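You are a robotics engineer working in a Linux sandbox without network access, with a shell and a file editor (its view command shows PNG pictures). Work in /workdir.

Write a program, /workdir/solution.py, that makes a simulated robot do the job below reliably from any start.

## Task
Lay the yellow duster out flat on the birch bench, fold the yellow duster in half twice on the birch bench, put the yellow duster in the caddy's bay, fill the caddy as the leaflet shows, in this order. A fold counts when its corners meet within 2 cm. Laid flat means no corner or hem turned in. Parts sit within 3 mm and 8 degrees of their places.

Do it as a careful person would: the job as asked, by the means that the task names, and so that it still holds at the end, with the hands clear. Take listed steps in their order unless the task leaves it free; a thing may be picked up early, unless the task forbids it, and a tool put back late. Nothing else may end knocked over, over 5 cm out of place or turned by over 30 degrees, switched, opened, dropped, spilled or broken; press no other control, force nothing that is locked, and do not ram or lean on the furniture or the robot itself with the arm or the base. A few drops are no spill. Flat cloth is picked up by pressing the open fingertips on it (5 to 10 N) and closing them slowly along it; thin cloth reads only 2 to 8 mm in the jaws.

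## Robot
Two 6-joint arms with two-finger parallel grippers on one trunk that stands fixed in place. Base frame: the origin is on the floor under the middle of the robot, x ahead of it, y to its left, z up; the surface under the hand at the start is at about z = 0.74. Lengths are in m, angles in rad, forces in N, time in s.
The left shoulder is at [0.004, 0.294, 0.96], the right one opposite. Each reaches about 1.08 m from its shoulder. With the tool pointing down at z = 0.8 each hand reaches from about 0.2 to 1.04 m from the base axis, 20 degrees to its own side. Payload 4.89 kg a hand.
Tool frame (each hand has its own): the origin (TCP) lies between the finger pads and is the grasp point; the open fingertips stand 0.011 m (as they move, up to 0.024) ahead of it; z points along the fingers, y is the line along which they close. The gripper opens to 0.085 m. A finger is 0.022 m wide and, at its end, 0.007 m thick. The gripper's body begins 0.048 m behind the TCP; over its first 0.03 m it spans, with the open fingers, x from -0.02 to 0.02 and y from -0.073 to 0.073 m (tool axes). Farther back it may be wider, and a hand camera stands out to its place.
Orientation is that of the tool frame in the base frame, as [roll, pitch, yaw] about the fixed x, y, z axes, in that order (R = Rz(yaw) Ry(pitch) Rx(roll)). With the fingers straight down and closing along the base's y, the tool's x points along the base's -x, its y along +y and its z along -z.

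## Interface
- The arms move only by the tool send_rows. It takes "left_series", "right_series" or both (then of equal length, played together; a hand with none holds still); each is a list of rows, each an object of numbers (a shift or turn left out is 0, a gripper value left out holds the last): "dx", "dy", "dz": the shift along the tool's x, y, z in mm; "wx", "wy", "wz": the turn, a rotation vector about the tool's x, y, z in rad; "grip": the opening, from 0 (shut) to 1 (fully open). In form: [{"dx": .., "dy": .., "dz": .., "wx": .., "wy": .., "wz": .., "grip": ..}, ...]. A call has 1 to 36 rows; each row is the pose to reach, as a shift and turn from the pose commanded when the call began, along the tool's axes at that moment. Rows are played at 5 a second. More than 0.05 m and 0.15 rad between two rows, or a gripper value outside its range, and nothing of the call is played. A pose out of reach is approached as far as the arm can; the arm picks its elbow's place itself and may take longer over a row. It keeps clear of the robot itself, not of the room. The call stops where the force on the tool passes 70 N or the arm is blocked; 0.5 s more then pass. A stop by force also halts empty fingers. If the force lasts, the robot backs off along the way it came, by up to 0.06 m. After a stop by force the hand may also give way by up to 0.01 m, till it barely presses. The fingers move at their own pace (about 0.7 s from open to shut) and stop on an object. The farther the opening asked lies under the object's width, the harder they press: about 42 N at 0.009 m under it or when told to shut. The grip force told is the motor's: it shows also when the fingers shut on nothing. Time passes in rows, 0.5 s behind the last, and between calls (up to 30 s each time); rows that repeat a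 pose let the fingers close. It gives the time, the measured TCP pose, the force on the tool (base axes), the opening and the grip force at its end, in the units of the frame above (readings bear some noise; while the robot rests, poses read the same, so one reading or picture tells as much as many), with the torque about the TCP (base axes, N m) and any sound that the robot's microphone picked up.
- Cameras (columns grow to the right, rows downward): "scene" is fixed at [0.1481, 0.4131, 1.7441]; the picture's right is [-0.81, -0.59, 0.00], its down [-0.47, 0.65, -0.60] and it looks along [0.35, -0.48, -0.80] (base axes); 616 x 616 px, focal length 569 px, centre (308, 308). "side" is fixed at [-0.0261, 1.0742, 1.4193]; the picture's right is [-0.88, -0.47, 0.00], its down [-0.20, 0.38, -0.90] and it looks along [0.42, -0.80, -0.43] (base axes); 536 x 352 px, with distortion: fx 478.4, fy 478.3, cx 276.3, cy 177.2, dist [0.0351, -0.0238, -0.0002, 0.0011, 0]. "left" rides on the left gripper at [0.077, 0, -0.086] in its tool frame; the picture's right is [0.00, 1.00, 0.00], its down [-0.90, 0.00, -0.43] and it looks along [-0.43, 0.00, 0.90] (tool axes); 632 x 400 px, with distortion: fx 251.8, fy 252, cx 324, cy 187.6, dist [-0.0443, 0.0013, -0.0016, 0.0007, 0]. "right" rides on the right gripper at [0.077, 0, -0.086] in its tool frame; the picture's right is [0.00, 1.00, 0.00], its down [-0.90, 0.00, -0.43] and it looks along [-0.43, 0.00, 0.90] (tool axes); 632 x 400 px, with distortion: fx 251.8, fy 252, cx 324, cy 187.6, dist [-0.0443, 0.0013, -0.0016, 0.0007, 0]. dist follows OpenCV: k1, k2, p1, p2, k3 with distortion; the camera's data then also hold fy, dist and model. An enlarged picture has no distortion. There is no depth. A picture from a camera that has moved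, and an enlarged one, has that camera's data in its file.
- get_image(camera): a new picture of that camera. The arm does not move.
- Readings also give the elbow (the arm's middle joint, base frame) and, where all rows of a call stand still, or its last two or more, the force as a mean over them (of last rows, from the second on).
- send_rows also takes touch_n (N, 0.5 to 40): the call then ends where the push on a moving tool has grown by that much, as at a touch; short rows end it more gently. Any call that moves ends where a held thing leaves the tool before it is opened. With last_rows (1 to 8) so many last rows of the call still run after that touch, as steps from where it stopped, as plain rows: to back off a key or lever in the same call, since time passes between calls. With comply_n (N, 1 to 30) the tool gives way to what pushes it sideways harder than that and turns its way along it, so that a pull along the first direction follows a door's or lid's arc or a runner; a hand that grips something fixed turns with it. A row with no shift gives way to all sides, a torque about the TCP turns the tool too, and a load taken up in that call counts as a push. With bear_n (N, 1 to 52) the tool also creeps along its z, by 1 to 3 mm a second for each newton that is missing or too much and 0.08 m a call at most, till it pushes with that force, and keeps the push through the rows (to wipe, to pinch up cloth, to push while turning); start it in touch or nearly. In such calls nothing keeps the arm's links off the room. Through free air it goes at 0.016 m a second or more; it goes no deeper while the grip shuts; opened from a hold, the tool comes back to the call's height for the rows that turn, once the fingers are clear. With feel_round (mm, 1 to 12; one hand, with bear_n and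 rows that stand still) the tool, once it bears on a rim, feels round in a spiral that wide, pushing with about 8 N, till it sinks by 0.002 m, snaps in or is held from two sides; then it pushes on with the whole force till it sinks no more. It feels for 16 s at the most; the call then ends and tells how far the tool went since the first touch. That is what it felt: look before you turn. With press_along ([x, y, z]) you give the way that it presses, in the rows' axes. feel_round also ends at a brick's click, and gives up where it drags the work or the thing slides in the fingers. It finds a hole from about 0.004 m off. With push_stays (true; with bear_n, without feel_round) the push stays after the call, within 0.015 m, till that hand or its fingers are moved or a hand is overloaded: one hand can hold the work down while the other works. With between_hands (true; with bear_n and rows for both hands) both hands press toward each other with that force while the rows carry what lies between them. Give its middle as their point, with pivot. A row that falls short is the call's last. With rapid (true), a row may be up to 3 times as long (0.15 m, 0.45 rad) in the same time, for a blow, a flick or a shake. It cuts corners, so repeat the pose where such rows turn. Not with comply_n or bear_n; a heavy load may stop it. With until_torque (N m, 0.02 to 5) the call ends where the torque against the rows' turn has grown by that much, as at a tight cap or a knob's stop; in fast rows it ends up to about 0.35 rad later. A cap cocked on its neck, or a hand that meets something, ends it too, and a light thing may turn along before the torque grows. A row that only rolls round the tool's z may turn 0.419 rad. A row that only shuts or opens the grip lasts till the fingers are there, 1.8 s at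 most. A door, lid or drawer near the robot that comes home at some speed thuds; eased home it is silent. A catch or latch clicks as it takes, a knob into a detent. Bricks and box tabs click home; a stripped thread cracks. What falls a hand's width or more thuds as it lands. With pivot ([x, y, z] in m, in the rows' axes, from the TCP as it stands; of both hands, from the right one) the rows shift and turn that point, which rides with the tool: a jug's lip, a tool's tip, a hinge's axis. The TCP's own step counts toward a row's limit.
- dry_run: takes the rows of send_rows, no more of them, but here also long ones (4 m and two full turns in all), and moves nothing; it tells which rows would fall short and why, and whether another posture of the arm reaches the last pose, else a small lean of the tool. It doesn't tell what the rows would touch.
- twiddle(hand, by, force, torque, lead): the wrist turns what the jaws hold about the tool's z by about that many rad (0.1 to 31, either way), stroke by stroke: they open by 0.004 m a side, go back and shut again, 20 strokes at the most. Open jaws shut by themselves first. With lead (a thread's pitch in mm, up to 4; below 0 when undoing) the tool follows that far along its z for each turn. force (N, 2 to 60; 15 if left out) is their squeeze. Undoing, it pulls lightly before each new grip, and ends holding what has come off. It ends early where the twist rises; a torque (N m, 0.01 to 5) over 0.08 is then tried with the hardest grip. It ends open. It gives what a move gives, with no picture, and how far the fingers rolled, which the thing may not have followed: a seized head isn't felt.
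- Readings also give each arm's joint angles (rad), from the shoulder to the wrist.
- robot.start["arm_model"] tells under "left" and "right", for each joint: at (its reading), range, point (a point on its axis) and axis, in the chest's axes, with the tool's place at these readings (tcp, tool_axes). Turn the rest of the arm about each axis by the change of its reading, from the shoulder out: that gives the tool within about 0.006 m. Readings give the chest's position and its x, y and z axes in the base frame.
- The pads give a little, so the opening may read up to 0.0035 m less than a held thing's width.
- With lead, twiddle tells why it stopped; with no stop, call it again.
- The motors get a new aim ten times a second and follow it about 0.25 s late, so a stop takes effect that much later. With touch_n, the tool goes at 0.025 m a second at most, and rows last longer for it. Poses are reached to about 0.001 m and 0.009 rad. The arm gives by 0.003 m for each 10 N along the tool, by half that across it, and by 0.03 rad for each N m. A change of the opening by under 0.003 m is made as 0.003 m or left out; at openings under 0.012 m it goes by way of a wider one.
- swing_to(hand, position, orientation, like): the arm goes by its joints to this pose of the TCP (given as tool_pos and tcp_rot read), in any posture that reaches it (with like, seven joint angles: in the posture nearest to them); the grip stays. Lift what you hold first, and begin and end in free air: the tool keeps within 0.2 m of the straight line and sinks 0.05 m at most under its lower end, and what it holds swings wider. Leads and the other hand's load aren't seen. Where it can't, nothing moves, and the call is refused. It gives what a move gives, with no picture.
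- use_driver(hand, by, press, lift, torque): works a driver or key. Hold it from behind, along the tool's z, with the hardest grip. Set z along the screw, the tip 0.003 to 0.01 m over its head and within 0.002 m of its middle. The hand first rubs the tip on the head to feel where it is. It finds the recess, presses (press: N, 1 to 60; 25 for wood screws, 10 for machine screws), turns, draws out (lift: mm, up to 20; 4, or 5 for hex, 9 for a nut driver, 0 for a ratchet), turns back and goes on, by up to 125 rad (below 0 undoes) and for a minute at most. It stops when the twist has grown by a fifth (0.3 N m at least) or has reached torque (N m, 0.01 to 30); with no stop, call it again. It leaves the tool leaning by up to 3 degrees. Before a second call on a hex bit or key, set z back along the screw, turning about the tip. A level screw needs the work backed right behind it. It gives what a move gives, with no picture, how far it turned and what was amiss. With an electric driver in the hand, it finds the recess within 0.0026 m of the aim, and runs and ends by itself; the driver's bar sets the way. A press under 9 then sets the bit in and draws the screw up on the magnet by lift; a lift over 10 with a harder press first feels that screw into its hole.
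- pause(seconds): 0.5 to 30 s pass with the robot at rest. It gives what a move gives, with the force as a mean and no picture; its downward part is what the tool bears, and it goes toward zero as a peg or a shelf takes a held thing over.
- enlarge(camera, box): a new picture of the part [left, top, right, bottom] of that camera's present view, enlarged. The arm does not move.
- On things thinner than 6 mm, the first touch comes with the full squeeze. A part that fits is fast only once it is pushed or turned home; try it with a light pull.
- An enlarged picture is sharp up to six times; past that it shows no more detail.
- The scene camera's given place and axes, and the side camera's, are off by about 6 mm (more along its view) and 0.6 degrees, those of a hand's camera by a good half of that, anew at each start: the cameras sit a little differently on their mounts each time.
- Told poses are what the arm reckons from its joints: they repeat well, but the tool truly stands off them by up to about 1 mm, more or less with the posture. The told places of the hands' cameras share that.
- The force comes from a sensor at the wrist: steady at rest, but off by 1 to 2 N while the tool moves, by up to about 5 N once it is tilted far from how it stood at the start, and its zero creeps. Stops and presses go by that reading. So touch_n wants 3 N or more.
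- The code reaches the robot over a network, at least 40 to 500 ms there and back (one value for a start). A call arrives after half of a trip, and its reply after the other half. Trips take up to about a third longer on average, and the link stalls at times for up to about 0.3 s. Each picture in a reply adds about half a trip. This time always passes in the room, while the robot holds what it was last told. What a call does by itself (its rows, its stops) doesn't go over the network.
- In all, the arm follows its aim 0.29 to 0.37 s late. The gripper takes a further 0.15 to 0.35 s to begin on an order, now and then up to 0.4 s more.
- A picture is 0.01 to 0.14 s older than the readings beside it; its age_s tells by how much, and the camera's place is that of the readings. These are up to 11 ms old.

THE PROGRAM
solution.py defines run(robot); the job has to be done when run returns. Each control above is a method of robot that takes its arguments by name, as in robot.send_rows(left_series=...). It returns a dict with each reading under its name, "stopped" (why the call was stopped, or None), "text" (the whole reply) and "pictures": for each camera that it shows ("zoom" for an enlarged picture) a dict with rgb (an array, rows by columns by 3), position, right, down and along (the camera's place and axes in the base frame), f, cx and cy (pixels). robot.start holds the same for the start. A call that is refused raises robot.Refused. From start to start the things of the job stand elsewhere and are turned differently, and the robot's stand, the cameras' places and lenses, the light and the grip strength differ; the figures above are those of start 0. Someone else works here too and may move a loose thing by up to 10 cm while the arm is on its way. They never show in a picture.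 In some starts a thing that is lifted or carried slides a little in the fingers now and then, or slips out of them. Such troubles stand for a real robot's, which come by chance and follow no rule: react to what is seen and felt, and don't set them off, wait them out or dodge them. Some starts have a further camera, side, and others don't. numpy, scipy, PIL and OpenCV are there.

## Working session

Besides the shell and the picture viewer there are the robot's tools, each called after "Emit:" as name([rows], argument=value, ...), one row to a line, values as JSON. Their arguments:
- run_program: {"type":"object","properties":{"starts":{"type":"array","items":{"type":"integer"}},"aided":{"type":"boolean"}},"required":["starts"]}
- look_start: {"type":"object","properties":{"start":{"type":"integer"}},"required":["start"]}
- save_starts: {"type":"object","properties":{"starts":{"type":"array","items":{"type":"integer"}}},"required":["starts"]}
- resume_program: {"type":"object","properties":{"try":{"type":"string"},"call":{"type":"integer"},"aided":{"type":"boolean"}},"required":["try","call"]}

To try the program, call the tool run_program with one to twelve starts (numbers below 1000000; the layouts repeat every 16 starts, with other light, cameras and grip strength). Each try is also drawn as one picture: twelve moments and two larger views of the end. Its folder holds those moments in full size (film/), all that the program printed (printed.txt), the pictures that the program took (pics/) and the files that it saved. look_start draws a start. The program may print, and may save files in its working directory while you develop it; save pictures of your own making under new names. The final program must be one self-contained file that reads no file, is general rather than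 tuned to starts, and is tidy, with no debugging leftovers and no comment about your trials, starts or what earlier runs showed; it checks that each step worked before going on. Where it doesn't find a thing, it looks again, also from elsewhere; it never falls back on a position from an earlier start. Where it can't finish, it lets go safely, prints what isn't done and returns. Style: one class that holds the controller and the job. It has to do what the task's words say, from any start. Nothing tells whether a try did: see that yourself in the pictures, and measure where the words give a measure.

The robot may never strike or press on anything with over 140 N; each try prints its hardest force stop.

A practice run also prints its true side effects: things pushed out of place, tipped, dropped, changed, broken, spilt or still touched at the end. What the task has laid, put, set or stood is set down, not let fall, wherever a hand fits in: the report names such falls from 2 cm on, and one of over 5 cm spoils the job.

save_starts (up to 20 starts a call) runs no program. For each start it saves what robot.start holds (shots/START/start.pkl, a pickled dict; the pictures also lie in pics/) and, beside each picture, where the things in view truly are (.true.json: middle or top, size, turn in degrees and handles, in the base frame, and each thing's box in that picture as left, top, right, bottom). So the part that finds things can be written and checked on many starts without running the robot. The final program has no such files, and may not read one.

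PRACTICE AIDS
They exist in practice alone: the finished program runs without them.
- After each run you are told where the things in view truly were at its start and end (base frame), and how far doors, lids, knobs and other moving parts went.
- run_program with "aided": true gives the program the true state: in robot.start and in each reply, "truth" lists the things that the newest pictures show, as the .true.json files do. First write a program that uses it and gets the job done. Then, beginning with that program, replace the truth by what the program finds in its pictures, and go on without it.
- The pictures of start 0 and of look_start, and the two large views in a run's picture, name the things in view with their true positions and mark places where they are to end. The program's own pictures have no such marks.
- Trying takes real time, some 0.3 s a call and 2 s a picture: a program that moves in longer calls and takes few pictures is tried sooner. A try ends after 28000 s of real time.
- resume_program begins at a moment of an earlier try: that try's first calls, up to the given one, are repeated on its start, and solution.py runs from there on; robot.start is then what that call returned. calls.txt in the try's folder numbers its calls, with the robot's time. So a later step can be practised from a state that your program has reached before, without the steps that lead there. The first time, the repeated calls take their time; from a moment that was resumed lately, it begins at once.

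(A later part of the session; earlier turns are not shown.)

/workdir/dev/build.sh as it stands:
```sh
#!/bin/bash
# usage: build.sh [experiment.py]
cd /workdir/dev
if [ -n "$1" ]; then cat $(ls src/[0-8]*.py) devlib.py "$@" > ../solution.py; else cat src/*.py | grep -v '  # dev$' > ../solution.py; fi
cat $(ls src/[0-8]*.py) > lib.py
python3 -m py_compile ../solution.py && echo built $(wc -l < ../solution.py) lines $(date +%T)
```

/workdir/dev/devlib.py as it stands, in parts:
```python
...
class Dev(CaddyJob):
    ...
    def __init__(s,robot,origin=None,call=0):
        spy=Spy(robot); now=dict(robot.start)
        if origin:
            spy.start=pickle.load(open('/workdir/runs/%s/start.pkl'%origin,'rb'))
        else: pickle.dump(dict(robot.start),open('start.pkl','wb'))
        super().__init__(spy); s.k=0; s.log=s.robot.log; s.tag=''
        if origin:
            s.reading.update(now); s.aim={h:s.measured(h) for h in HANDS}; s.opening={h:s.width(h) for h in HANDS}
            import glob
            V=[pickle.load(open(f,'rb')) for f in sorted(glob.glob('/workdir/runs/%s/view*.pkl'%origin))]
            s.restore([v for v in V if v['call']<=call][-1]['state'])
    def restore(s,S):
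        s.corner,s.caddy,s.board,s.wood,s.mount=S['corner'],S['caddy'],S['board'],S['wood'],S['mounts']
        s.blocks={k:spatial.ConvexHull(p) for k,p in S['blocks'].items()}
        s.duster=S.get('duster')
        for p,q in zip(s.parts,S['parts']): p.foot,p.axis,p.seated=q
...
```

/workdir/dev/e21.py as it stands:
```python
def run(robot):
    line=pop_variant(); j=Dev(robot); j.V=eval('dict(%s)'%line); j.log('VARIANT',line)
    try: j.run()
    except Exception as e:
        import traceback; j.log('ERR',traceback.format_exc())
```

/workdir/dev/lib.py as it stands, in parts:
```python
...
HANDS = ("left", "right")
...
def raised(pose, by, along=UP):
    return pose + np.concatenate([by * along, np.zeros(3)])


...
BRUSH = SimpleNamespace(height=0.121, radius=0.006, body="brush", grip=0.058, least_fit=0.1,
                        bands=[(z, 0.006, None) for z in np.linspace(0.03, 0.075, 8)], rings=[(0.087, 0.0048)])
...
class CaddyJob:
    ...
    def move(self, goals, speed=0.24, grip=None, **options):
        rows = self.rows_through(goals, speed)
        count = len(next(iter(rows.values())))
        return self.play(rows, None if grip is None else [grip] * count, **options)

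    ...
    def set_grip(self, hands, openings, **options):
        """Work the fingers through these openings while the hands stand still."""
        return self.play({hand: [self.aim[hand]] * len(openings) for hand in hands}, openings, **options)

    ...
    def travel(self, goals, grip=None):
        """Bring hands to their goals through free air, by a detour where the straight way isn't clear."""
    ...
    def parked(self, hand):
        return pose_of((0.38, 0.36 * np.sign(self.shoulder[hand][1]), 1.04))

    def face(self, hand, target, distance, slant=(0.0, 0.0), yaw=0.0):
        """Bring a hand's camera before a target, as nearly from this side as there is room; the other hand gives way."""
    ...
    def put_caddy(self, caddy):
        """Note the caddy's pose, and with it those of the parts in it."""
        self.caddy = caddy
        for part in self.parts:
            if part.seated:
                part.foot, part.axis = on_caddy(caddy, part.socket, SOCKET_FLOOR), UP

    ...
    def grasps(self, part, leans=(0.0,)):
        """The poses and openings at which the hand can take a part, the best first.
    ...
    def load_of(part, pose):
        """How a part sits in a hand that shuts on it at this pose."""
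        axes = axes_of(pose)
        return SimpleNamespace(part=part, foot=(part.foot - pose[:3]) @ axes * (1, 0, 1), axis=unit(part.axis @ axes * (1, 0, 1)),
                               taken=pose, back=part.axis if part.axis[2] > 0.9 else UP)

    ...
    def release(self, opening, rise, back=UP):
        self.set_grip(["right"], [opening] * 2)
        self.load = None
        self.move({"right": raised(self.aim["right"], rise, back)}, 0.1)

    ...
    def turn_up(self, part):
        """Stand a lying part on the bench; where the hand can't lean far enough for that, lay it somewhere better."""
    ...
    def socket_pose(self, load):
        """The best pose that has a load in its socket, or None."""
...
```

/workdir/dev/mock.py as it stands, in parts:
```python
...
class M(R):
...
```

```bash
cd /workdir/dev; cat src/00_head.py src/10_geom.py src/50_ctl.py; ls *.py | tr '\n' ' '
```

```text
"""Lay out and fold a duster, put it in a caddy, and fill the caddy with bottles, jars and brushes.

A hand's pose is the vector [x, y, z, yaw, lean x, lean y]: the tool points down, is turned by
yaw about the vertical (at 0 its camera is on the robot's side) and then leans so that the
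fingers point along the horizontal vector 'lean', by that vector's length in rad.
"""
import functools
import itertools
import re
from types import SimpleNamespace

import cv2
import numpy as np
from scipy import ndimage, optimize, spatial
from scipy.spatial.transform import Rotation

BENCH = 0.74                       # height of the bench top
BENCH_SIZE = (0.81, 1.31)
FREE_END = 0.25                    # so much of its left end has nothing beside it
SHELF = (0.6, 0.55)                # its front edge, behind and above the front edge of the bench
HANDS = ("left", "right")
OPEN = 0.085
DOWN = np.diag([-1.0, 1.0, -1.0])
UP = np.array([0.0, 0.0, 1.0])


# ---------------------------------------------------------------- geometry

def unit(v):
    v = np.asarray(v, float)
    return v / np.maximum(np.linalg.norm(v, axis=-1, keepdims=True), 1e-12)


def length(v):
    return np.linalg.norm(v, axis=-1)


def wrap(angle):
    return (angle + np.pi) % (2 * np.pi) - np.pi


def heading(v):
    v = np.asarray(v)
    return np.arctan2(v[..., 1], v[..., 0])


def way(angle):
    """The horizontal unit vector with this heading."""
    return np.stack([np.cos(angle), np.sin(angle)], -1)


def across(v):
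    """A horizontal vector turned a quarter turn to the left."""
    v = np.asarray(v)
    return np.stack([-v[..., 1], v[..., 0]], -1)


def turned(v, angle):
    v = np.asarray(v, float)
    return v * np.cos(angle) + across(v) * np.sin(angle)


def at_height(xy, z):
    xy = np.asarray(xy, float)[..., :2]
    return np.concatenate([xy, np.broadcast_to(np.asarray(z, float)[..., None], xy.shape[:-1] + (1,))], -1)


def box_round(middle, half):
    """The corners of an upright box."""
    return middle + np.array(list(itertools.product((-1, 1), repeat=3))) * half


def pose_of(place, yaw=0.0, lean=(0.0, 0.0)):
    return np.array([*place, yaw, *lean], float)


def raised(pose, by, along=UP):
    return pose + np.concatenate([by * along, np.zeros(3)])


def axes_of(pose):
    """The tool's axes (as columns) at a pose, or at each of many."""
    pose = np.asarray(pose, float)
    flat = pose.reshape(-1, 6)
    swing = Rotation.from_rotvec(np.stack([flat[:, 5], -flat[:, 4], 0 * flat[:, 4]], 1))
    twist = Rotation.from_rotvec(flat[:, 3:4] * UP)
    return ((swing * twist).as_matrix() @ DOWN).reshape(pose.shape[:-1] + (3, 3))


def backed(pose, by):
    """A pose drawn back along the fingers."""
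    return raised(pose, -by, axes_of(pose)[:, 2])


def lean_along(direction):
    return unit(direction[:2]) * np.arccos(np.clip(-direction[2], -1, 1))


def pose_from(place, axes):
    lean = lean_along(axes[:, 2])
    twist = Rotation.from_rotvec([-lean[1], lean[0], 0]).as_matrix() @ axes @ DOWN
    return pose_of(place, heading(twist[:, 0]), lean)


def tip_reach(opening):
    """How far the fingertips stand ahead of the TCP at this opening."""
    return np.sqrt(0.0575 ** 2 - (opening / 2 - 0.0055) ** 2) - 0.033


def tip_pose(tip, yaw, lean, opening):
    """The pose that has the middle of the fingertips at this place."""
    pose = pose_of(tip, yaw, lean)
    pose[:3] -= tip_reach(opening) * axes_of(pose)[:, 2]
    return pose


def hand_balls(opening):
    """Balls (x, y, z, radius in the tool frame) that cover the gripper and its camera."""
    half, tip = opening / 2, tip_reach(opening)
    balls = [(0, 0, -0.092, 0.040), (0, 0, -0.125, 0.042), (0.05, 0, -0.112, 0.018), (-0.04, 0, -0.108, 0.018)]
    balls += [(0.082 + dx, dy, -0.098 + dx * 0.48, 0.019) for dx in (-0.011, 0.011) for dy in (-0.011, 0.011)]
    for side in (-1, 1):
        balls += [(x, side * (half + 0.0037), tip - z, 0.0037)
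                  for x in (-0.0075, 0, 0.0075) for z in (0.0037, 0.010, 0.017, 0.025, 0.033)]
        balls += [(x, side * (half + y), tip - z, r) for x in (-0.007, 0.007)
                  for y, z, r in ((0.006, 0.030, 0.006), (0.009, 0.039, 0.008), (0.018, 0.048, 0.009),
                                  (0.024, 0.058, 0.008))]
        balls += [(0, side * (0.045 + half * 0.35), -0.062, 0.016), (0, side * (0.012 + half / 2), -0.058, 0.02)]
    return np.array(balls)


def arm_balls(shoulder, poses):
    """Balls that cover the arm at each pose, their radii, and how far each pose is within reach.

    The arm is solved in the posture that it starts in, with the elbow up.
    """
    side = np.sign(shoulder[1])
    axes = axes_of(poses)
    along = axes[:, :, 2]
    wrist = poses[:, :3] - 0.242 * along
    span = length(wrist[:, :2] - shoulder[:2])
    pan = heading(wrist[:, :2] - shoulder[:2]) + side * np.arcsin(np.minimum(0.134 / span, 1))
    ahead = at_height(way(pan), 0.0)
    inward = -side * np.cross(UP, ahead)
    link = unit(np.cross(along, -side * inward))
    knuckle = wrist - 0.1 * link
    out, up = np.sum((knuckle - shoulder) * ahead, 1), knuckle[:, 2] - shoulder[2]
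    reach = np.hypot(out, up)
    rise = np.arctan2(up, out) + np.arccos(np.clip((0.425 ** 2 + reach ** 2 - 0.392 ** 2) / (0.85 * reach), -1, 1))
    elbow = shoulder + 0.425 * (np.cos(rise)[:, None] * ahead + np.sin(rise)[:, None] * UP)
    forearm_end = knuckle - 0.134 * inward
    roll = np.arctan2(np.sum(np.cross(link, axes[:, :, 0]) * along, 1), -np.sum(link * axes[:, :, 0], 1))
    within = np.min([0.806 - reach, reach - 0.162 + 0.65 * np.minimum(up, 0), out - 0.07, span - 0.19,
                     knuckle[:, 0] - 0.11, (2.98 - np.abs(roll)) * 0.1], 0)
    capsules = [(shoulder + 0.04 * inward, shoulder + 0.16 * inward, 0.062, 3),
                (shoulder + 0.138 * inward, elbow + 0.138 * inward, 0.052, 8),
                (elbow + 0.15 * inward, elbow + 0.02 * inward, 0.06, 3),
                (elbow + 0.007 * inward, forearm_end + 0.007 * inward, 0.041, 10),
                (forearm_end - 0.013 * inward, knuckle, 0.046, 5),
                (knuckle - 0.02 * link, wrist, 0.042, 4),
                (wrist - 0.02 * along, wrist + 0.09 * along, 0.043, 4)]
    centres = np.stack([a + (b - a) * t for a, b, _, n in capsules for t in np.linspace(0, 1, n)], 1)
    return centres, np.array([r for _, _, r, n in capsules for _ in range(n)]), within


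def box_gap(points, centre, yaw, half):
    """Distance of points from a box that is turned about the vertical."""
    offset = points - centre
    local = np.concatenate([turned(offset[..., :2], -yaw), offset[..., 2:]], -1)
    beyond = np.abs(local) - half
    return length(np.maximum(beyond, 0)) + np.minimum(beyond.max(-1), 0)


def hull_gap(points, faces):
    """Distance of points from a convex body, by the planes of its faces."""
    return (points @ faces[:, :3].T + faces[:, 3]).max(-1)


def cylinder_gap(points, foot, axis, height, radius):
    offset = points - foot
    up = offset @ axis
    beyond = np.stack([length(offset - up[..., None] * axis) - radius, np.abs(up - height / 2) - height / 2], -1)
    return length(np.maximum(beyond, 0)) + np.minimum(beyond.max(-1), 0)


class CaddyJob:
    """Controls the two arms and does the job with them."""

    def __init__(self, robot):
        self.robot = robot
        self.reading = dict(robot.start)
        chest = np.array(self.reading["chest axes"]).T
        self.shoulder = {hand: self.reading["chest position"] + chest @ robot.start["arm_model"][hand]["point"][0]
                         for hand in HANDS}
        self.aim = {hand: self.measured(hand) for hand in HANDS}
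        self.aim_known = dict.fromkeys(HANDS, True)
        self.opening = dict.fromkeys(HANDS, OPEN)
        self.mount = {hand: np.zeros(6) for hand in HANDS}
        self.wood = dict.fromkeys(HANDS)
        self.corner = None          # the bench's near right corner
        self.caddy = None           # x, y and yaw
        self.board = None           # x, y and yaw
        self.duster = None          # x and y of its middle
        self.steps = 0              # how many of the duster's steps are done
        self.blocks = {}            # hulls round the things that stay where they are
        self.parts = [SimpleNamespace(name=name, paint=paint, kind=kind, socket=socket, foot=None, axis=UP, seated=False, tried=[])
                      for name, paint, kind, socket in PARTS]
        self.load = None            # the part in the right hand, with its foot and axis in the tool frame

    # ------------------------------------------------------------ moving

    def measured(self, hand):
        axes = Rotation.from_euler("xyz", self.reading[hand + "_tcp_rot"]).as_matrix()
        return self.unwound(hand, pose_from(self.reading[hand + "_tool_pos"], axes))

    def force(self, hand):
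        return np.array(self.reading[hand + "_contact_force"])

    def width(self, hand):
        return self.reading[hand + "_grip_width"]

    def tips(self, hand):
        return backed(self.aim[hand], -tip_reach(self.opening[hand]))[:3]

    def off_by(self, goals):
        return max(length(self.measured(hand)[:3] - goal[:3]) for hand, goal in goals.items())

    def pan(self, hand, wrist):
        """The heading of the arm when its wrist is over this place."""
        out = wrist[..., :2] - self.shoulder[hand][:2]
        return heading(out) + np.sign(self.shoulder[hand][1]) * np.arcsin(np.minimum(0.134 / length(out), 1))

    def unwound(self, hand, poses):
        """The same poses, with yaw counted from the middle of the wrist's range."""
        poses = np.array(poses, float)
        pan = self.pan(hand, poses[..., :3] - 0.242 * axes_of(poses)[..., 2])
        poses[..., 3] = pan + wrap(poses[..., 3] - pan)
        return poses

    def series(self, rows):
        """Each hand's poses as the robot takes them: as steps from its present aim."""
        series = {}
        for hand, poses in rows.items():
            axes = axes_of(self.aim[hand])
            turns = Rotation.from_matrix(axes.T @ axes_of(poses)).as_rotvec()
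            for last, turn in zip(turns, turns[1:]):
                turn -= 2 * np.pi * unit(turn) * (length(turn - last) > np.pi)
            steps = np.hstack([(poses[:, :3] - self.aim[hand][:3]) @ axes * 1000, turns])
            series[hand + "_series"] = [dict(zip(("dx", "dy", "dz", "wx", "wy", "wz"), step)) for step in steps.tolist()]
        return series

    def play(self, rows, grips=None, **options):
        """Send each hand through its poses, one a row; tells why the robot stopped early, if it did.

        Cloth that leaves the fingers is no reason to stop.
        """
        first, count = 0, len(next(iter(rows.values())))
        while first < count:
            batch = {hand: np.array(poses)[first:first + 36] for hand, poses in rows.items()}
            series = self.series(batch)
            for hand, poses in batch.items():
                self.aim[hand] = poses[-1]
                for row, opening in zip(series[hand + "_series"], [] if grips is None else grips[first:]):
                    row["grip"] = float(np.clip(opening / OPEN, 0, 1))
                    self.opening[hand] = opening
            reply = self.robot.send_rows(**series, **options)
            self.reading.update(reply)
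            short = re.search(r"hand out of reach.*", reply["text"])
            for hand in rows:
                cut_short = reply["stopped"] or short or "bear_n" in options
                if cut_short or not self.aim_known[hand]:
                    self.aim[hand] = self.measured(hand)
                    self.aim_known[hand] = not cut_short and length(self.force(hand)) < 3
            slip = re.search(r"row (\d+).*left the tool", reply["stopped"] or "")
            if reply["stopped"] and (self.load or not slip):
                return reply["stopped"]
            if short and self.off_by({hand: poses[-1] for hand, poses in batch.items()}) > 0.015:
                return short[0]
            misses = np.sum([length(poses - self.aim[hand]) for hand, poses in batch.items()], 0)
            first += 1 + np.argmin(misses[:int(slip[1])]) if slip else 36
        return None

    def rows_through(self, goals, speed, starts=None):
        """Rows that lead each hand through its waypoints, all in step, easing in and out."""
        ways = {hand: np.vstack([(starts or self.aim)[hand], poses]) for hand, poses in goals.items()}
        for points in ways.values():
            points[:, 3] = np.unwrap(points[:, 3])
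        legs = [np.diff(points, axis=0) for points in ways.values()]
        spans = np.max([np.maximum(length(leg[:, :3]) / speed, (np.abs(leg[:, 3]) + length(leg[:, 4:])) / 0.72)
                        for leg in legs], 0) + 1e-6
        knots = np.concatenate([[0], np.cumsum(spans)])
        count = int(np.ceil(knots[-1] * 5))
        pace = np.array([0.5] + [1.0] * (count - 1) + [0.5]) if count > 2 else np.ones(count)
        times = np.cumsum(pace) / pace.sum() * knots[-1]
        return {hand: np.stack([np.interp(times, knots, column) for column in points.T], 1)
                for hand, points in ways.items()}

    def move(self, goals, speed=0.24, grip=None, **options):
        rows = self.rows_through(goals, speed)
        count = len(next(iter(rows.values())))
        return self.play(rows, None if grip is None else [grip] * count, **options)

    def lead(self, goals, speed):
        """A move that has to get to its end."""
        if stopped := self.move(goals, speed):
            raise RuntimeError(f"the arms were stopped: {stopped}")

    def set_grip(self, hands, openings, **options):
        """Work the fingers through these openings while the hands stand still."""
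        return self.play({hand: [self.aim[hand]] * len(openings) for hand in hands}, openings, **options)

    # ------------------------------------------------------------ looking

    def look(self, hand, at=None):
        """A picture from a hand's camera; given points, an enlarged one that just shows them."""
        if at is None:
            picture = self.robot.get_image(camera=hand)["pictures"][hand]
        else:
            whole = self.camera_of(hand)
            pixels = project(whole, at)
            size = np.array(whole.rgb.shape[1::-1])
            low, high = pixels.min(0), pixels.max(0)
            half = size / 2 * np.clip(np.max((high - low) / size), 1 / 6, 1)
            middle = np.clip((low + high) / 2, half, size - half)
            box = np.round([*(middle - half), *(middle + half)]).astype(int).tolist()
            picture = self.robot.enlarge(camera=hand, box=box)["pictures"]["zoom"]
        view = mounted(view_from(picture), self.mount[hand])
        view.wood, view.clear = self.wood[hand], clear_of_fingers(view, self.measured(hand), self.width(hand))
        return view

    def camera_of(self, hand, pose=None):
        """The hand's camera as it would stand at a pose."""
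        view, start = view_from(self.robot.start["pictures"][hand]), self.robot.start
        first = Rotation.from_euler("xyz", start[hand + "_tcp_rot"]).as_matrix()
        pose = self.aim[hand] if pose is None else pose
        change = axes_of(pose) @ first.T
        view.told_eye = pose[:3] + change @ (view.told_eye - start[hand + "_tool_pos"])
        view.told_axes = view.told_axes @ change.T
        return mounted(view, self.mount[hand])

    @staticmethod
    def viewpoint(target, distance, yaw, slant=(0.0, 0.0)):
        """The pose that has the target in the clear part of the picture, seen along a slant from above."""
        axes = axes_of(pose_of(target, yaw, slant))
        axes = axes @ Rotation.from_rotvec([0, 0.2, 0]).as_matrix()
        sight = axes_of(pose_of(target, yaw, slant))[:, 2]
        return pose_from(target - distance * sight - axes @ [0.077, 0, -0.086], axes)
base.py cal6.py chk_ik.py cl0.py col.py d11.py devlib.py dv.py e1.py e10.py e11.py e12.py e13.py e14.py e15.py e16.py e17.py e18.py e19.py e2.py e20.py e21.py e22.py e3.py e4.py e5.py e6.py e7.py e8.py e9.py ed.py f1.py lib.py m1.py m2.py mock.py p1.py p2.py p3.py p4.py p5.py p6.py p7.py p8.py p9.py r1.py r2.py r3.py r4.py room.py s1.py sm.py t1.py t10.py t11.py t12.py t13.py t14.py t15.py t16.py t17.py t18.py t19.py t2.py t20.py t21.py t22.py t23.py t24.py t3.py t30.py t31.py t32.py t33.py t34.py t4.py t40.py t41.py t42.py t43.py t44.py t45.py t46.py t47.py t48.py t49.py t5.py t50.py t51.py t52.py t53.py t54.py t6.py t7.py t8.py t9.py v1.py vc.py vf.py vl.py vl2.py vp.py vs.py vz.py 
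```

```bash
cd /workdir/dev; cat src/55_room.py; cat t49.py
```

```text
    # ------------------------------------------------------------ keeping clear

    def balls(self, hand, poses, opening):
        """Centres and radii of balls that cover a hand, its load and its arm at each pose, and the reserve of reach."""
        poses, own = np.atleast_2d(poses), hand_balls(opening)
        if self.load and hand == "right":
            kind = self.load.part.kind
            heights = np.arange(0.6 * kind.radius, kind.height, 0.008)[:, None]
            own = np.vstack([own, np.hstack([self.load.foot + heights * self.load.axis, 0 * heights + kind.radius])])
        centres, radii, within = arm_balls(self.shoulder[hand], poses)
        placed = poses[:, None, :3] + own[:, :3] @ axes_of(poses).transpose(0, 2, 1)
        big = own[:, 3] > 0.015
        folded = (length(np.hstack([placed[:, big], centres[:, -8:]])[:, :, None] - centres[:, None, :8])
                  - np.concatenate([own[big, 3], radii[-8:]])[:, None] - radii[:8])
        radii = radii + ([0.015] * 34 + [0.004] * 3)           # the arm's housings have corners that the balls miss
        return np.hstack([placed, centres]), np.concatenate([own[:, 3], radii]), np.minimum(within, folded.min((1, 2)) - 0.022)

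    def room_gap(self, points, but=None):
        """How far points are from the walls, the shelf and the things on the bench, but for one part."""
        x, y, z = np.moveaxis(points - at_height(self.corner, BENCH), -1, 0)
        gaps = [y, BENCH_SIZE[0] - x, np.maximum(SHELF[0] - x, SHELF[1] - z)]
        gaps += [hull_gap(points, hull.equations) for hull in self.blocks.values()]
        if self.caddy is not None:
            gaps.append(np.maximum(box_gap(points, at_height(self.caddy, BENCH), self.caddy[2], [*CADDY_HALF, CADDY_TOP - BENCH]),
                                   -box_gap(points, on_caddy(self.caddy, BAY_MIDDLE, BENCH), self.caddy[2], [*BAY_HALF, 1])))
        if self.board is not None:
            gaps.append(box_gap(points, at_height(self.board, BENCH), self.board[2], [*BOARD_HALF, BOARD_TOP - BENCH]))
            gaps.append(box_gap(points, on_caddy(self.board, HOLDER[0], BOARD_TOP), self.board[2], HOLDER[1]))
        gaps += [cylinder_gap(points, part.foot, part.axis, part.kind.height, max(part.kind.radius, 0.009))
                 for part in self.parts if part.foot is not None and part is not but]
        return np.min(gaps, 0)

    def gaps(self, hand, poses, opening, but=None):
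        """For each pose and each ball of the hand and arm, its gap to the room; below zero where out of reach."""
        centres, radii, within = self.balls(hand, poses, opening)
        gaps = self.room_gap(centres, but)
        x, y, z = np.moveaxis(centres - at_height(self.corner, BENCH), -1, 0)
        gaps = np.where(radii > 0.01, np.minimum(gaps, np.maximum(z, np.minimum(y - BENCH_SIZE[1], FREE_END - x))), gaps) - radii
        return np.where(within[:, None] > 0, gaps, within[:, None] - 0.1)

    def clearance(self, hand, poses, opening, but=None):
        return self.gaps(hand, poses, opening, but).min(1)

    def apart(self, left, right, opening, crosswise=False):
        """The gap between the two arms at pairs of poses, or at every left pose with every right one."""
        (a, a_radii, _), (b, b_radii, _) = self.balls("left", left, opening), self.balls("right", right, opening)
        in_a, in_b = ((radii > 0.007) | (np.arange(len(radii)) % 7 == 0) for radii in (a_radii, b_radii))
        a, b, both = a[:, in_a], b[:, in_b], a_radii[in_a, None] + b_radii[in_b]

        def gaps(one, other):
            squares = np.sum(one ** 2, -1)[..., None] + np.sum(other ** 2, -1)[..., None, :]
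            return (np.sqrt(np.abs(squares - 2 * one @ np.swapaxes(other, -1, -2))) - both).min((-1, -2))

        return np.array([gaps(one, b) for one in a]) if crosswise else gaps(a, b)

    def leeway(self, rows, opening, but=None):
        """For each row, the least gap to the room and between the arms; a hand without rows stands still."""
        left, right = (rows.get(hand, self.aim[hand]) for hand in HANDS)
        return np.min([self.apart(left, right, opening),
                       *(self.clearance(hand, poses, opening, but) for hand, poses in rows.items())], 0)

    def legs_to(self, goals, opening, margin=0.014):
        """The stops (up, across, down) of the lowest clear way from where the hands are to their goals."""
        ends = {hand: self.unwound(hand, [self.aim[hand], goal]) for hand, goal in goals.items()}
        lowest = min(poses[:, 2].min() for poses in ends.values())
        at_ends = self.leeway(ends, opening) - 0.002
        detours = itertools.product([0, *np.arange(lowest + 0.02, 1.0, 0.02), 1.03, 1.12], (0, -0.08, 0.08, -0.16, 0.2))
        ways = []
        for height, aside in sorted(detours, key=lambda detour: max(detour[0], lowest) + 2 * abs(detour[1])):
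            stops = {}
            for hand, (first, last) in ends.items():
                middle = raised((first + last) / 2, aside, np.array([-0.5, np.sign(self.shoulder[hand][1]), 0]))
                stops[hand] = np.array([first, middle, last, last])
                stops[hand][:3, 2] = np.maximum(stops[hand][:3, 2], height)
            rows = self.rows_through(stops, 0.06)
            run = np.cumsum(np.max([length(np.diff(poses[:, :4], axis=0, prepend=poses[:1, :4]) * (1, 1, 1, 0.05))
                                    for poses in rows.values()], 0))
            needed = np.minimum(margin, np.minimum(at_ends[0] + 0.08 * run, at_ends[1] + 0.08 * (run[-1] - run)))
            gaps = self.leeway(rows, opening)
            ways.append((np.min(gaps - needed), gaps.min(), stops))
            if ways[-1][0] >= 0:
                break
        spare, gap, stops = max(ways, key=lambda tried: tried[0])
        if spare < 0 and gap < min(0.002, *at_ends):
            raise RuntimeError("there is no clear way for the arm")
        return [{hand: poses[leg] for hand, poses in stops.items()} for leg in ([0], [1, 2], [3])]

    def within_reach(self, ways, opening):
        """Whether the robot, too, finds that the hands can get to the beginning of these ways and go along them."""
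        try:
            legs = self.legs_to({hand: raised(poses[0], 0.02) for hand, poses in ways.items()}, opening)
        except RuntimeError:
            return False
        rows = {hand: np.vstack([*(leg[hand] for leg in legs), poses]) for hand, poses in ways.items()}
        text = self.robot.dry_run(**self.series(rows))["text"]  # dev
        if "fall short" in text: self.log('DRY', text[:200])  # dev
        return "fall short" not in text  # dev
        return "fall short" not in self.robot.dry_run(**self.series(rows))["text"]

    def travel(self, goals, grip=None):
        """Bring hands to their goals through free air, by a detour where the straight way isn't clear."""
        rows, starts = {hand: [] for hand in goals}, self.aim
        for leg in self.legs_to(goals, max(map(self.width, goals)) if grip is None else grip):
            for hand, poses in self.rows_through(leg, 0.24, starts).items():
                rows[hand] += [*poses, poses[-1]]
            starts = {hand: poses[-1] for hand, poses in leg.items()}
        stopped = self.play(rows, None if grip is None else [grip] * len(rows[hand]))
        if not stopped and self.off_by(goals) > 0.004:
            self.log('OFF', self.off_by(goals))  # dev
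            self.aim.update({hand: self.measured(hand) for hand in goals})
            stopped = self.move(goals, 0.06)
        if stopped or self.off_by(goals) > 0.01:
            raise RuntimeError(f"the arm didn't get to its goal: {stopped or 'out of reach'}")

    def parked(self, hand):
        return pose_of((0.38, 0.36 * np.sign(self.shoulder[hand][1]), 1.04))

    def face(self, hand, target, distance, slant=(0.0, 0.0), yaw=0.0):
        """Bring a hand's camera before a target, as nearly from this side as there is room; the other hand gives way."""
        other = HANDS[hand == "left"]
        if length(self.aim[other][:3] - self.parked(other)[:3]) > 0.02:
            self.travel({other: self.parked(other)})
        shifts = plan_grid((-0.6, -0.6), (0.61, 0.61), 0.1).reshape(-1, 2)
        for shift in shifts[np.argsort(length(shifts))]:
            goal = {hand: self.viewpoint(target, distance, yaw, slant + shift)}
            if self.leeway(goal, OPEN).min() > 0.025:
                return self.travel(goal, OPEN if self.opening[hand] else None)
        raise RuntimeError("the camera can't be brought into place")

    def look_round(self, hand, target, half, distance, slants):
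        """Enlarged views of a box round the target, along each of these slants."""
        views = []
        for slant in slants:
            self.face(hand, target, distance, np.array(slant))
            views.append(self.look(hand, box_round(target, half)))
        return views

    # ------------------------------------------------------------ the survey

    def survey(self):
        """Look over the bench from high up, and find the things on it and the errors of the hands' cameras."""
        views = {hand: [] for hand in HANDS}
        for x, sides, slant in ((0.46, (0.5, -0.36), 0.0), (0.76, (0.42, -0.2), 0.4)):
            self.move({hand: self.viewpoint(at_height((x, y), BENCH), 0.55, 0, (slant, 0)) for hand, y in zip(HANDS, sides)})
            for hand in HANDS:
                views[hand].append(self.look(hand))
        self.move({"left": self.viewpoint(at_height((0.5, 0.06), BENCH), 0.52, 0), "right": self.parked("right")})
        views["left"].append(self.look("left"))
        for hand in HANDS:
            self.wood[hand] = wood_tone(views[hand])
            for view in views[hand]:
                view.wood = self.wood[hand]
        self.map_room(views)
        self.find_caddy("left")
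        for hand in HANDS:
            self.calibrate(hand)
        self.map_room(views)
        self.duster = self.corner + (0.22, 0.9)

    def map_room(self, views):
        views = [mounted(view, self.mount[hand]) for hand in HANDS for view in views[hand]]
        self.corner = find_corner(views)
        hulls = {"leaflet": find_leaflet(views, self.corner), "shirt": find_shirt(views, self.corner)}
        self.blocks = {name: hull for name, hull in hulls.items() if hull}

    def find_caddy(self, hand):
        """Search the bench for the caddy, beginning where it was last seen."""
        places = [self.corner + (0.22, y) for y in (0.68, 0.45, 0.9)]
        for near in places if self.caddy is None else [self.caddy[:2], *places]:
            for slant in ((0, 0), (0.2, -0.3)):
                view, = self.look_round(hand, at_height(near, CADDY_TOP), (0.22, 0.24, 0), 0.48, [slant])
                caddy, count = search_caddy(view, near - 0.26, near + 0.26)
                if count > 3.5:
                    return self.put_caddy(caddy)
        raise RuntimeError("the caddy isn't to be seen")

    def put_caddy(self, caddy):
        """Note the caddy's pose, and with it those of the parts in it."""
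        self.caddy = caddy
        for part in self.parts:
            if part.seated:
                part.foot, part.axis = on_caddy(caddy, part.socket, SOCKET_FLOOR), UP

    def sight_caddy(self, view, tolerance=0.0006):
        """The view with the numbers and pixel places of the caddy's dots in it, or None if it shows too few."""
        caddy = self.caddy
        for _ in range(2):
            numbers, pixels = sight_dots(view, caddy)
            if len(numbers) >= 3:
                caddy, _, miss = fit_caddy([(view, numbers, pixels)], caddy)
                if miss < tolerance:
                    self.put_caddy(caddy)
                    return view, numbers, pixels
            middle = on_caddy(self.caddy, DOT_PLACES.mean(0))[:2]
            caddy = search_caddy(view, middle - 0.17, middle + 0.17)[0]
        return None

    def calibrate(self, hand):
        """Find how the hand's camera sits on its mount, from views of the caddy's dots with the hand turned."""
        side = np.sign(self.shoulder[hand][1])
        for _ in range(3):
            sightings = []
            for yaw, slant in ((0, (0, 0)), (1.5, (0.2, -0.2 * side)), (-1.5, (0.2, -0.2 * side))):
                middle = on_caddy(self.caddy, DOT_PLACES.mean(0))
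                self.face(hand, middle, 0.27, np.array(slant), yaw - 0.4 * side)
                sightings.append(self.sight_caddy(self.look(hand, box_round(middle, (0.11, 0.11, 0))), 0.003))
            if all(sightings):
                caddy, mount, miss = fit_caddy(sightings, self.caddy, self.mount[hand])
                self.log('cal', hand, caddy, mount, miss, [len(s[1]) for s in sightings])  # dev
                if miss < 0.0005:
                    self.mount[hand] = mount
                    return self.put_caddy(caddy)
            self.find_caddy(hand)
        raise RuntimeError("the caddy can't be measured")
from mock import *
import traceback
def F(mid,yaw,a,b,share=None,skew=0,gap=.003):
    d=fake(mid,yaw,a,b); d.share=share or a*b/DUSTER**2; s=length(d.corners-np.roll(d.corners,1,0)).reshape(2,2).T
    d.sides=s[np.argsort(s.sum(1))]; d.gap=gap; d.skew=skew; return d
class J(Dev):
    def see_duster(s):
        d=s.script.pop(0); s.face('left',at_height(d.corners.mean(0),BENCH),.4); return d
    def shape_log(s,d,steps): s.log('SHAPE',steps); return not s.script
    def look(s,*a): return None
    def sight_caddy(s,v): return True
    def note(s,**k): pass
    def corners_log(s,n): pass
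for k in map(int,sys.argv[1:]):
    j=J(M(k)); L=[]; j.log=lambda *a:L.append(a); j.V=dict(ins=35,wipe=1,peek=1)
    try: j.true_room()
    except Exception as e: print(k,'no truth',e); continue
    j.move({h:j.parked(h) for h in HANDS}); o=j.corner+(0,1.31); mid=np.array([j.corner[0]+.16,j.lane(.3,.295)])
    j.script=[F(mid+(.05,0),.5,.2,.26,.55,gap=.05),F(mid,0,.275,.275),F(mid,0,.275,.275,skew=.01),F(mid,0,.275,.275),F(np.array([j.corner[0]+.1,j.lane(.3,.295)]),0.03,.137,.275),
      F(o+(.105,.029-.1375-.008),0,.137,.259),F(o+(.105,-.175),0,.137,.14),F(o+(.105,.03-.069-.006),0,.137,.125),F(on_caddy(j.caddy,BAY_MIDDLE)[:2],j.caddy[2],.137,.14)]
    t=time.time()
    try:
        r=j.do_duster(); j.stand_clear()
        print(k,r,[a[-1] if a[0]=='plan' else a[1] if a[0]=='SHAPE' else a for a in L if a[0] in('SHAPE','plan','TROUBLE','tug')],round(j.robot.t),'cpu',round(time.time()-t))
    except Exception: print(k,traceback.format_exc()[-900:])
```

```bash
cd /workdir/dev; cat mock.py; ls ../runs | sed 's/_start.*//' | sort | uniq -c | tr '\n' ' '; ls ../runs | grep -E '^(045|050)'
```

```text
from t12 import *
class M(R):
    def __init__(s,k):
        super().__init__(k); s.state=dict(s.start); s.t=0; s.cmd={h:(np.array(s.start[h+'_tool_pos']),Rotation.from_euler('xyz',s.start[h+'_tcp_rot'])) for h in HANDS}
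    def send_rows(s,**k):
        for h in HANDS:
            rows=k.get(h+'_series')
            if not rows: continue
            p,r=s.cmd[h]; lp,lr=p,r
            for row in rows:
                q=p+r.apply([row['dx'],row['dy'],row['dz']])/1000; w=r*Rotation.from_rotvec([row['wx'],row['wy'],row['wz']])
                assert length(q-lp)<=.05 and (lr.inv()*w).magnitude()<=.15,('row too long',length(q-lp),(lr.inv()*w).magnitude())
                lp,lr=q,w
                if 'grip' in row: s.state[h+'_grip_width']=max(row['grip']*OPEN,.003)
            s.cmd[h]=lp,lr; s.state[h+'_tool_pos']=lp; s.state[h+'_tcp_rot']=lr.as_euler('xyz'); n=len(rows)
        s.t+=n*.2+.7
        return {**s.state,'stopped':None,'text':'time_s','time_s':s.t}
      1 002       1 003       1 004       6 005       3 006       8 007       6 008       1 009       1 010      10 011       4 012       4 013       1 014       6 015       8 016       1 017       1 018       1 019       1 020       1 021       1 022      10 023       1 024      12 025       1 026      12 027      12 028       1 029       1 030       1 031       3 032       1 033       1 034       1 035       1 036       1 037       1 038       1 039       1 040       1 041       1 042       1 043       1 044      12 045       1 046       1 047       1 048       1 049      12 050       1 051       1 052 045_start112
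045_start113
045_start114
045_start115
045_start116
045_start117
045_start118
045_start119
045_start120
045_start121
045_start122
045_start123
050_start124
050_start125
050_start126
050_start127
050_start128
050_start129
050_start130
050_start131
050_start132
050_start133
050_start134
050_start135
```

```bash
cd /workdir/dev; cat > t55.py <<'EOF'
from mock import *
import glob,traceback
def state(run):
    V=[pickle.load(open(f,'rb')) for f in sorted(glob.glob('/workdir/runs/%s/view*.pkl'%run))[:24]]
    return [v for v in V if v['tag']=='it0'][0]['state']
class J(Dev):
    def take(s,part,pose,opening):
        load,kind=s.load_of(part,pose),part.kind
        rise = (kind.height - kind.grip if part.axis[2] > 0.9 else 2 * kind.radius + kind.height * part.axis[2]) + 0.012
        s.travel({'right':raised(pose,rise,load.back)},opening); s.move({'right':pose}); s.set_grip(['right'],[2*kind.radius]); s.load,part.foot=load,None
        s.move({"right": raised(pose, 0.04 if kind is BRUSH else 0.012, load.back)}, 0.06)
    def st(s,*a): pass
for run in sys.argv[1:]:
    k=int(run.split('start')[1])%16; j=J(M(k)); L=[]; j.log=lambda *a:L.append(a); j.restore(state(run)); j.move({h:j.parked(h) for h in HANDS}); out=[]; t=time.time()
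    for p in j.parts:
        if p.foot is None: out.append('none'); continue
        tag=''
        try:
            for _ in range(4):
                j.face('right',p.foot,.28,np.array((.3,-.3)))
                if p.axis[2]<.9 and p.kind is not BRUSH: j.turn_up(p); tag+='u' if p.axis[2]>.9 else 'l'
                else: break
            g=next((g for g in j.grasps(p,(.85,.7,1,.6)) if j.socket_pose(j.load_of(p,g[0])) is not None),None)
            j.take(p,*g); goal=j.socket_pose(j.load); j.travel({'right':raised(goal,.05)}); j.move({'right':goal}); j.release(2*p.kind.radius+.01,p.kind.height-p.kind.grip+.02); p.seated=True; j.put_caddy(j.caddy); tag+='.'
        except Exception as e: tag+='ERR '+repr(e)[:60]; j.load=None
        out.append(tag)
    print(run,k,out,round(time.time()-t))
EOF
(timeout 280 python3 -u t55.py 045_start{112,113,114,115,116,117,118,119,120,121} > o1.txt 2>&1 &); timeout 280 python3 -u t55.py 045_start{122,123} 050_start{124,125,126,127,128,129,130,131} > o2.txt 2>&1; sleep 5; cat o1.txt o2.txt
```

```text
045_start112 0 ['.', 'lu.', '.', 'lu.', '.', '.', '.', '.', '.', '.'] 6
045_start113 1 ['lu.', '.', '.', 'lu.', '.', 'lu.', '.', '.', '.', '.'] 12
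045_start114 2 ['lu.', 'u.', '.', 'u.', '.', '.', '.', '.', '.', '.'] 7
045_start115 3 ['.', 'lu.', '.', 'lu.', 'lu.', 'lu.', 'lu.', '.', '.', '.'] 12
045_start116 4 ['.', '.', '.', '.', '.', '.', '.', '.', '.', '.'] 3
045_start117 5 ['lu.', '.', 'u.', '.', '.', 'lu.', 'lu.', '.', '.', '.'] 12
045_start118 6 ['.', '.', 'lu.', '.', '.', '.', '.', '.', '.', '.'] 6
045_start119 7 ['.', 'u.', '.', 'lu.', '.', '.', '.', 'lu.', '.', '.'] 7
045_start122 10 ['.', '.', '.', '.', '.', '.', '.', '.', '.', '.'] 3
045_start123 11 ['.', '.', 'u.', '.', '.', '.', 'lu.', '.', '.', '.'] 6
050_start124 12 ['.', '.', 'lu.', '.', '.', '.', '.', '.', '.', '.'] 5
050_start125 13 ['lu.', '.', '.', '.', '.', '.', '.', '.', '.', '.'] 5
050_start126 14 ['.', '.', '.', '.', '.', 'lu.', '.', 'u.', '.', '.'] 5
050_start127 15 ['.', '.', '.', '.', '.', '.', '.', '.', '.', '.'] 3
050_start128 0 ['.', 'lu.', '.', 'lu.', '.', '.', '.', '.', '.', '.'] 6
050_start129 1 ['lu.', '.', '.', 'lu.', '.', 'lu.', '.', '.', '.', '.'] 12
050_start130 2 ['lu.', 'u.', '.', 'u.', '.', '.', '.', '.', '.', '.'] 7
050_start131 3 ['.', 'lu.', '.', 'lu.', 'lu.', 'lu.', 'lu.', '.', '.', '.'] 11
```

```bash
cd /workdir/dev; tail -2 o1.txt; rm -rf src_bak7; cp -r src src_bak7; ./build.sh e21.py; python3 -c "print('\n'.join(['peek=1,limit=620,fill=760']*12))" > queue.txt
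```

```text
045_start119 7 ['.', 'u.', '.', 'lu.', '.', '.', '.', 'lu.', '.', '.'] 7
045_start120 8 ['lu.', '.', '.', '.', '.', 'lu.', '.', '.', '.', '.'] 7
built 2079 lines 04:49:04
```

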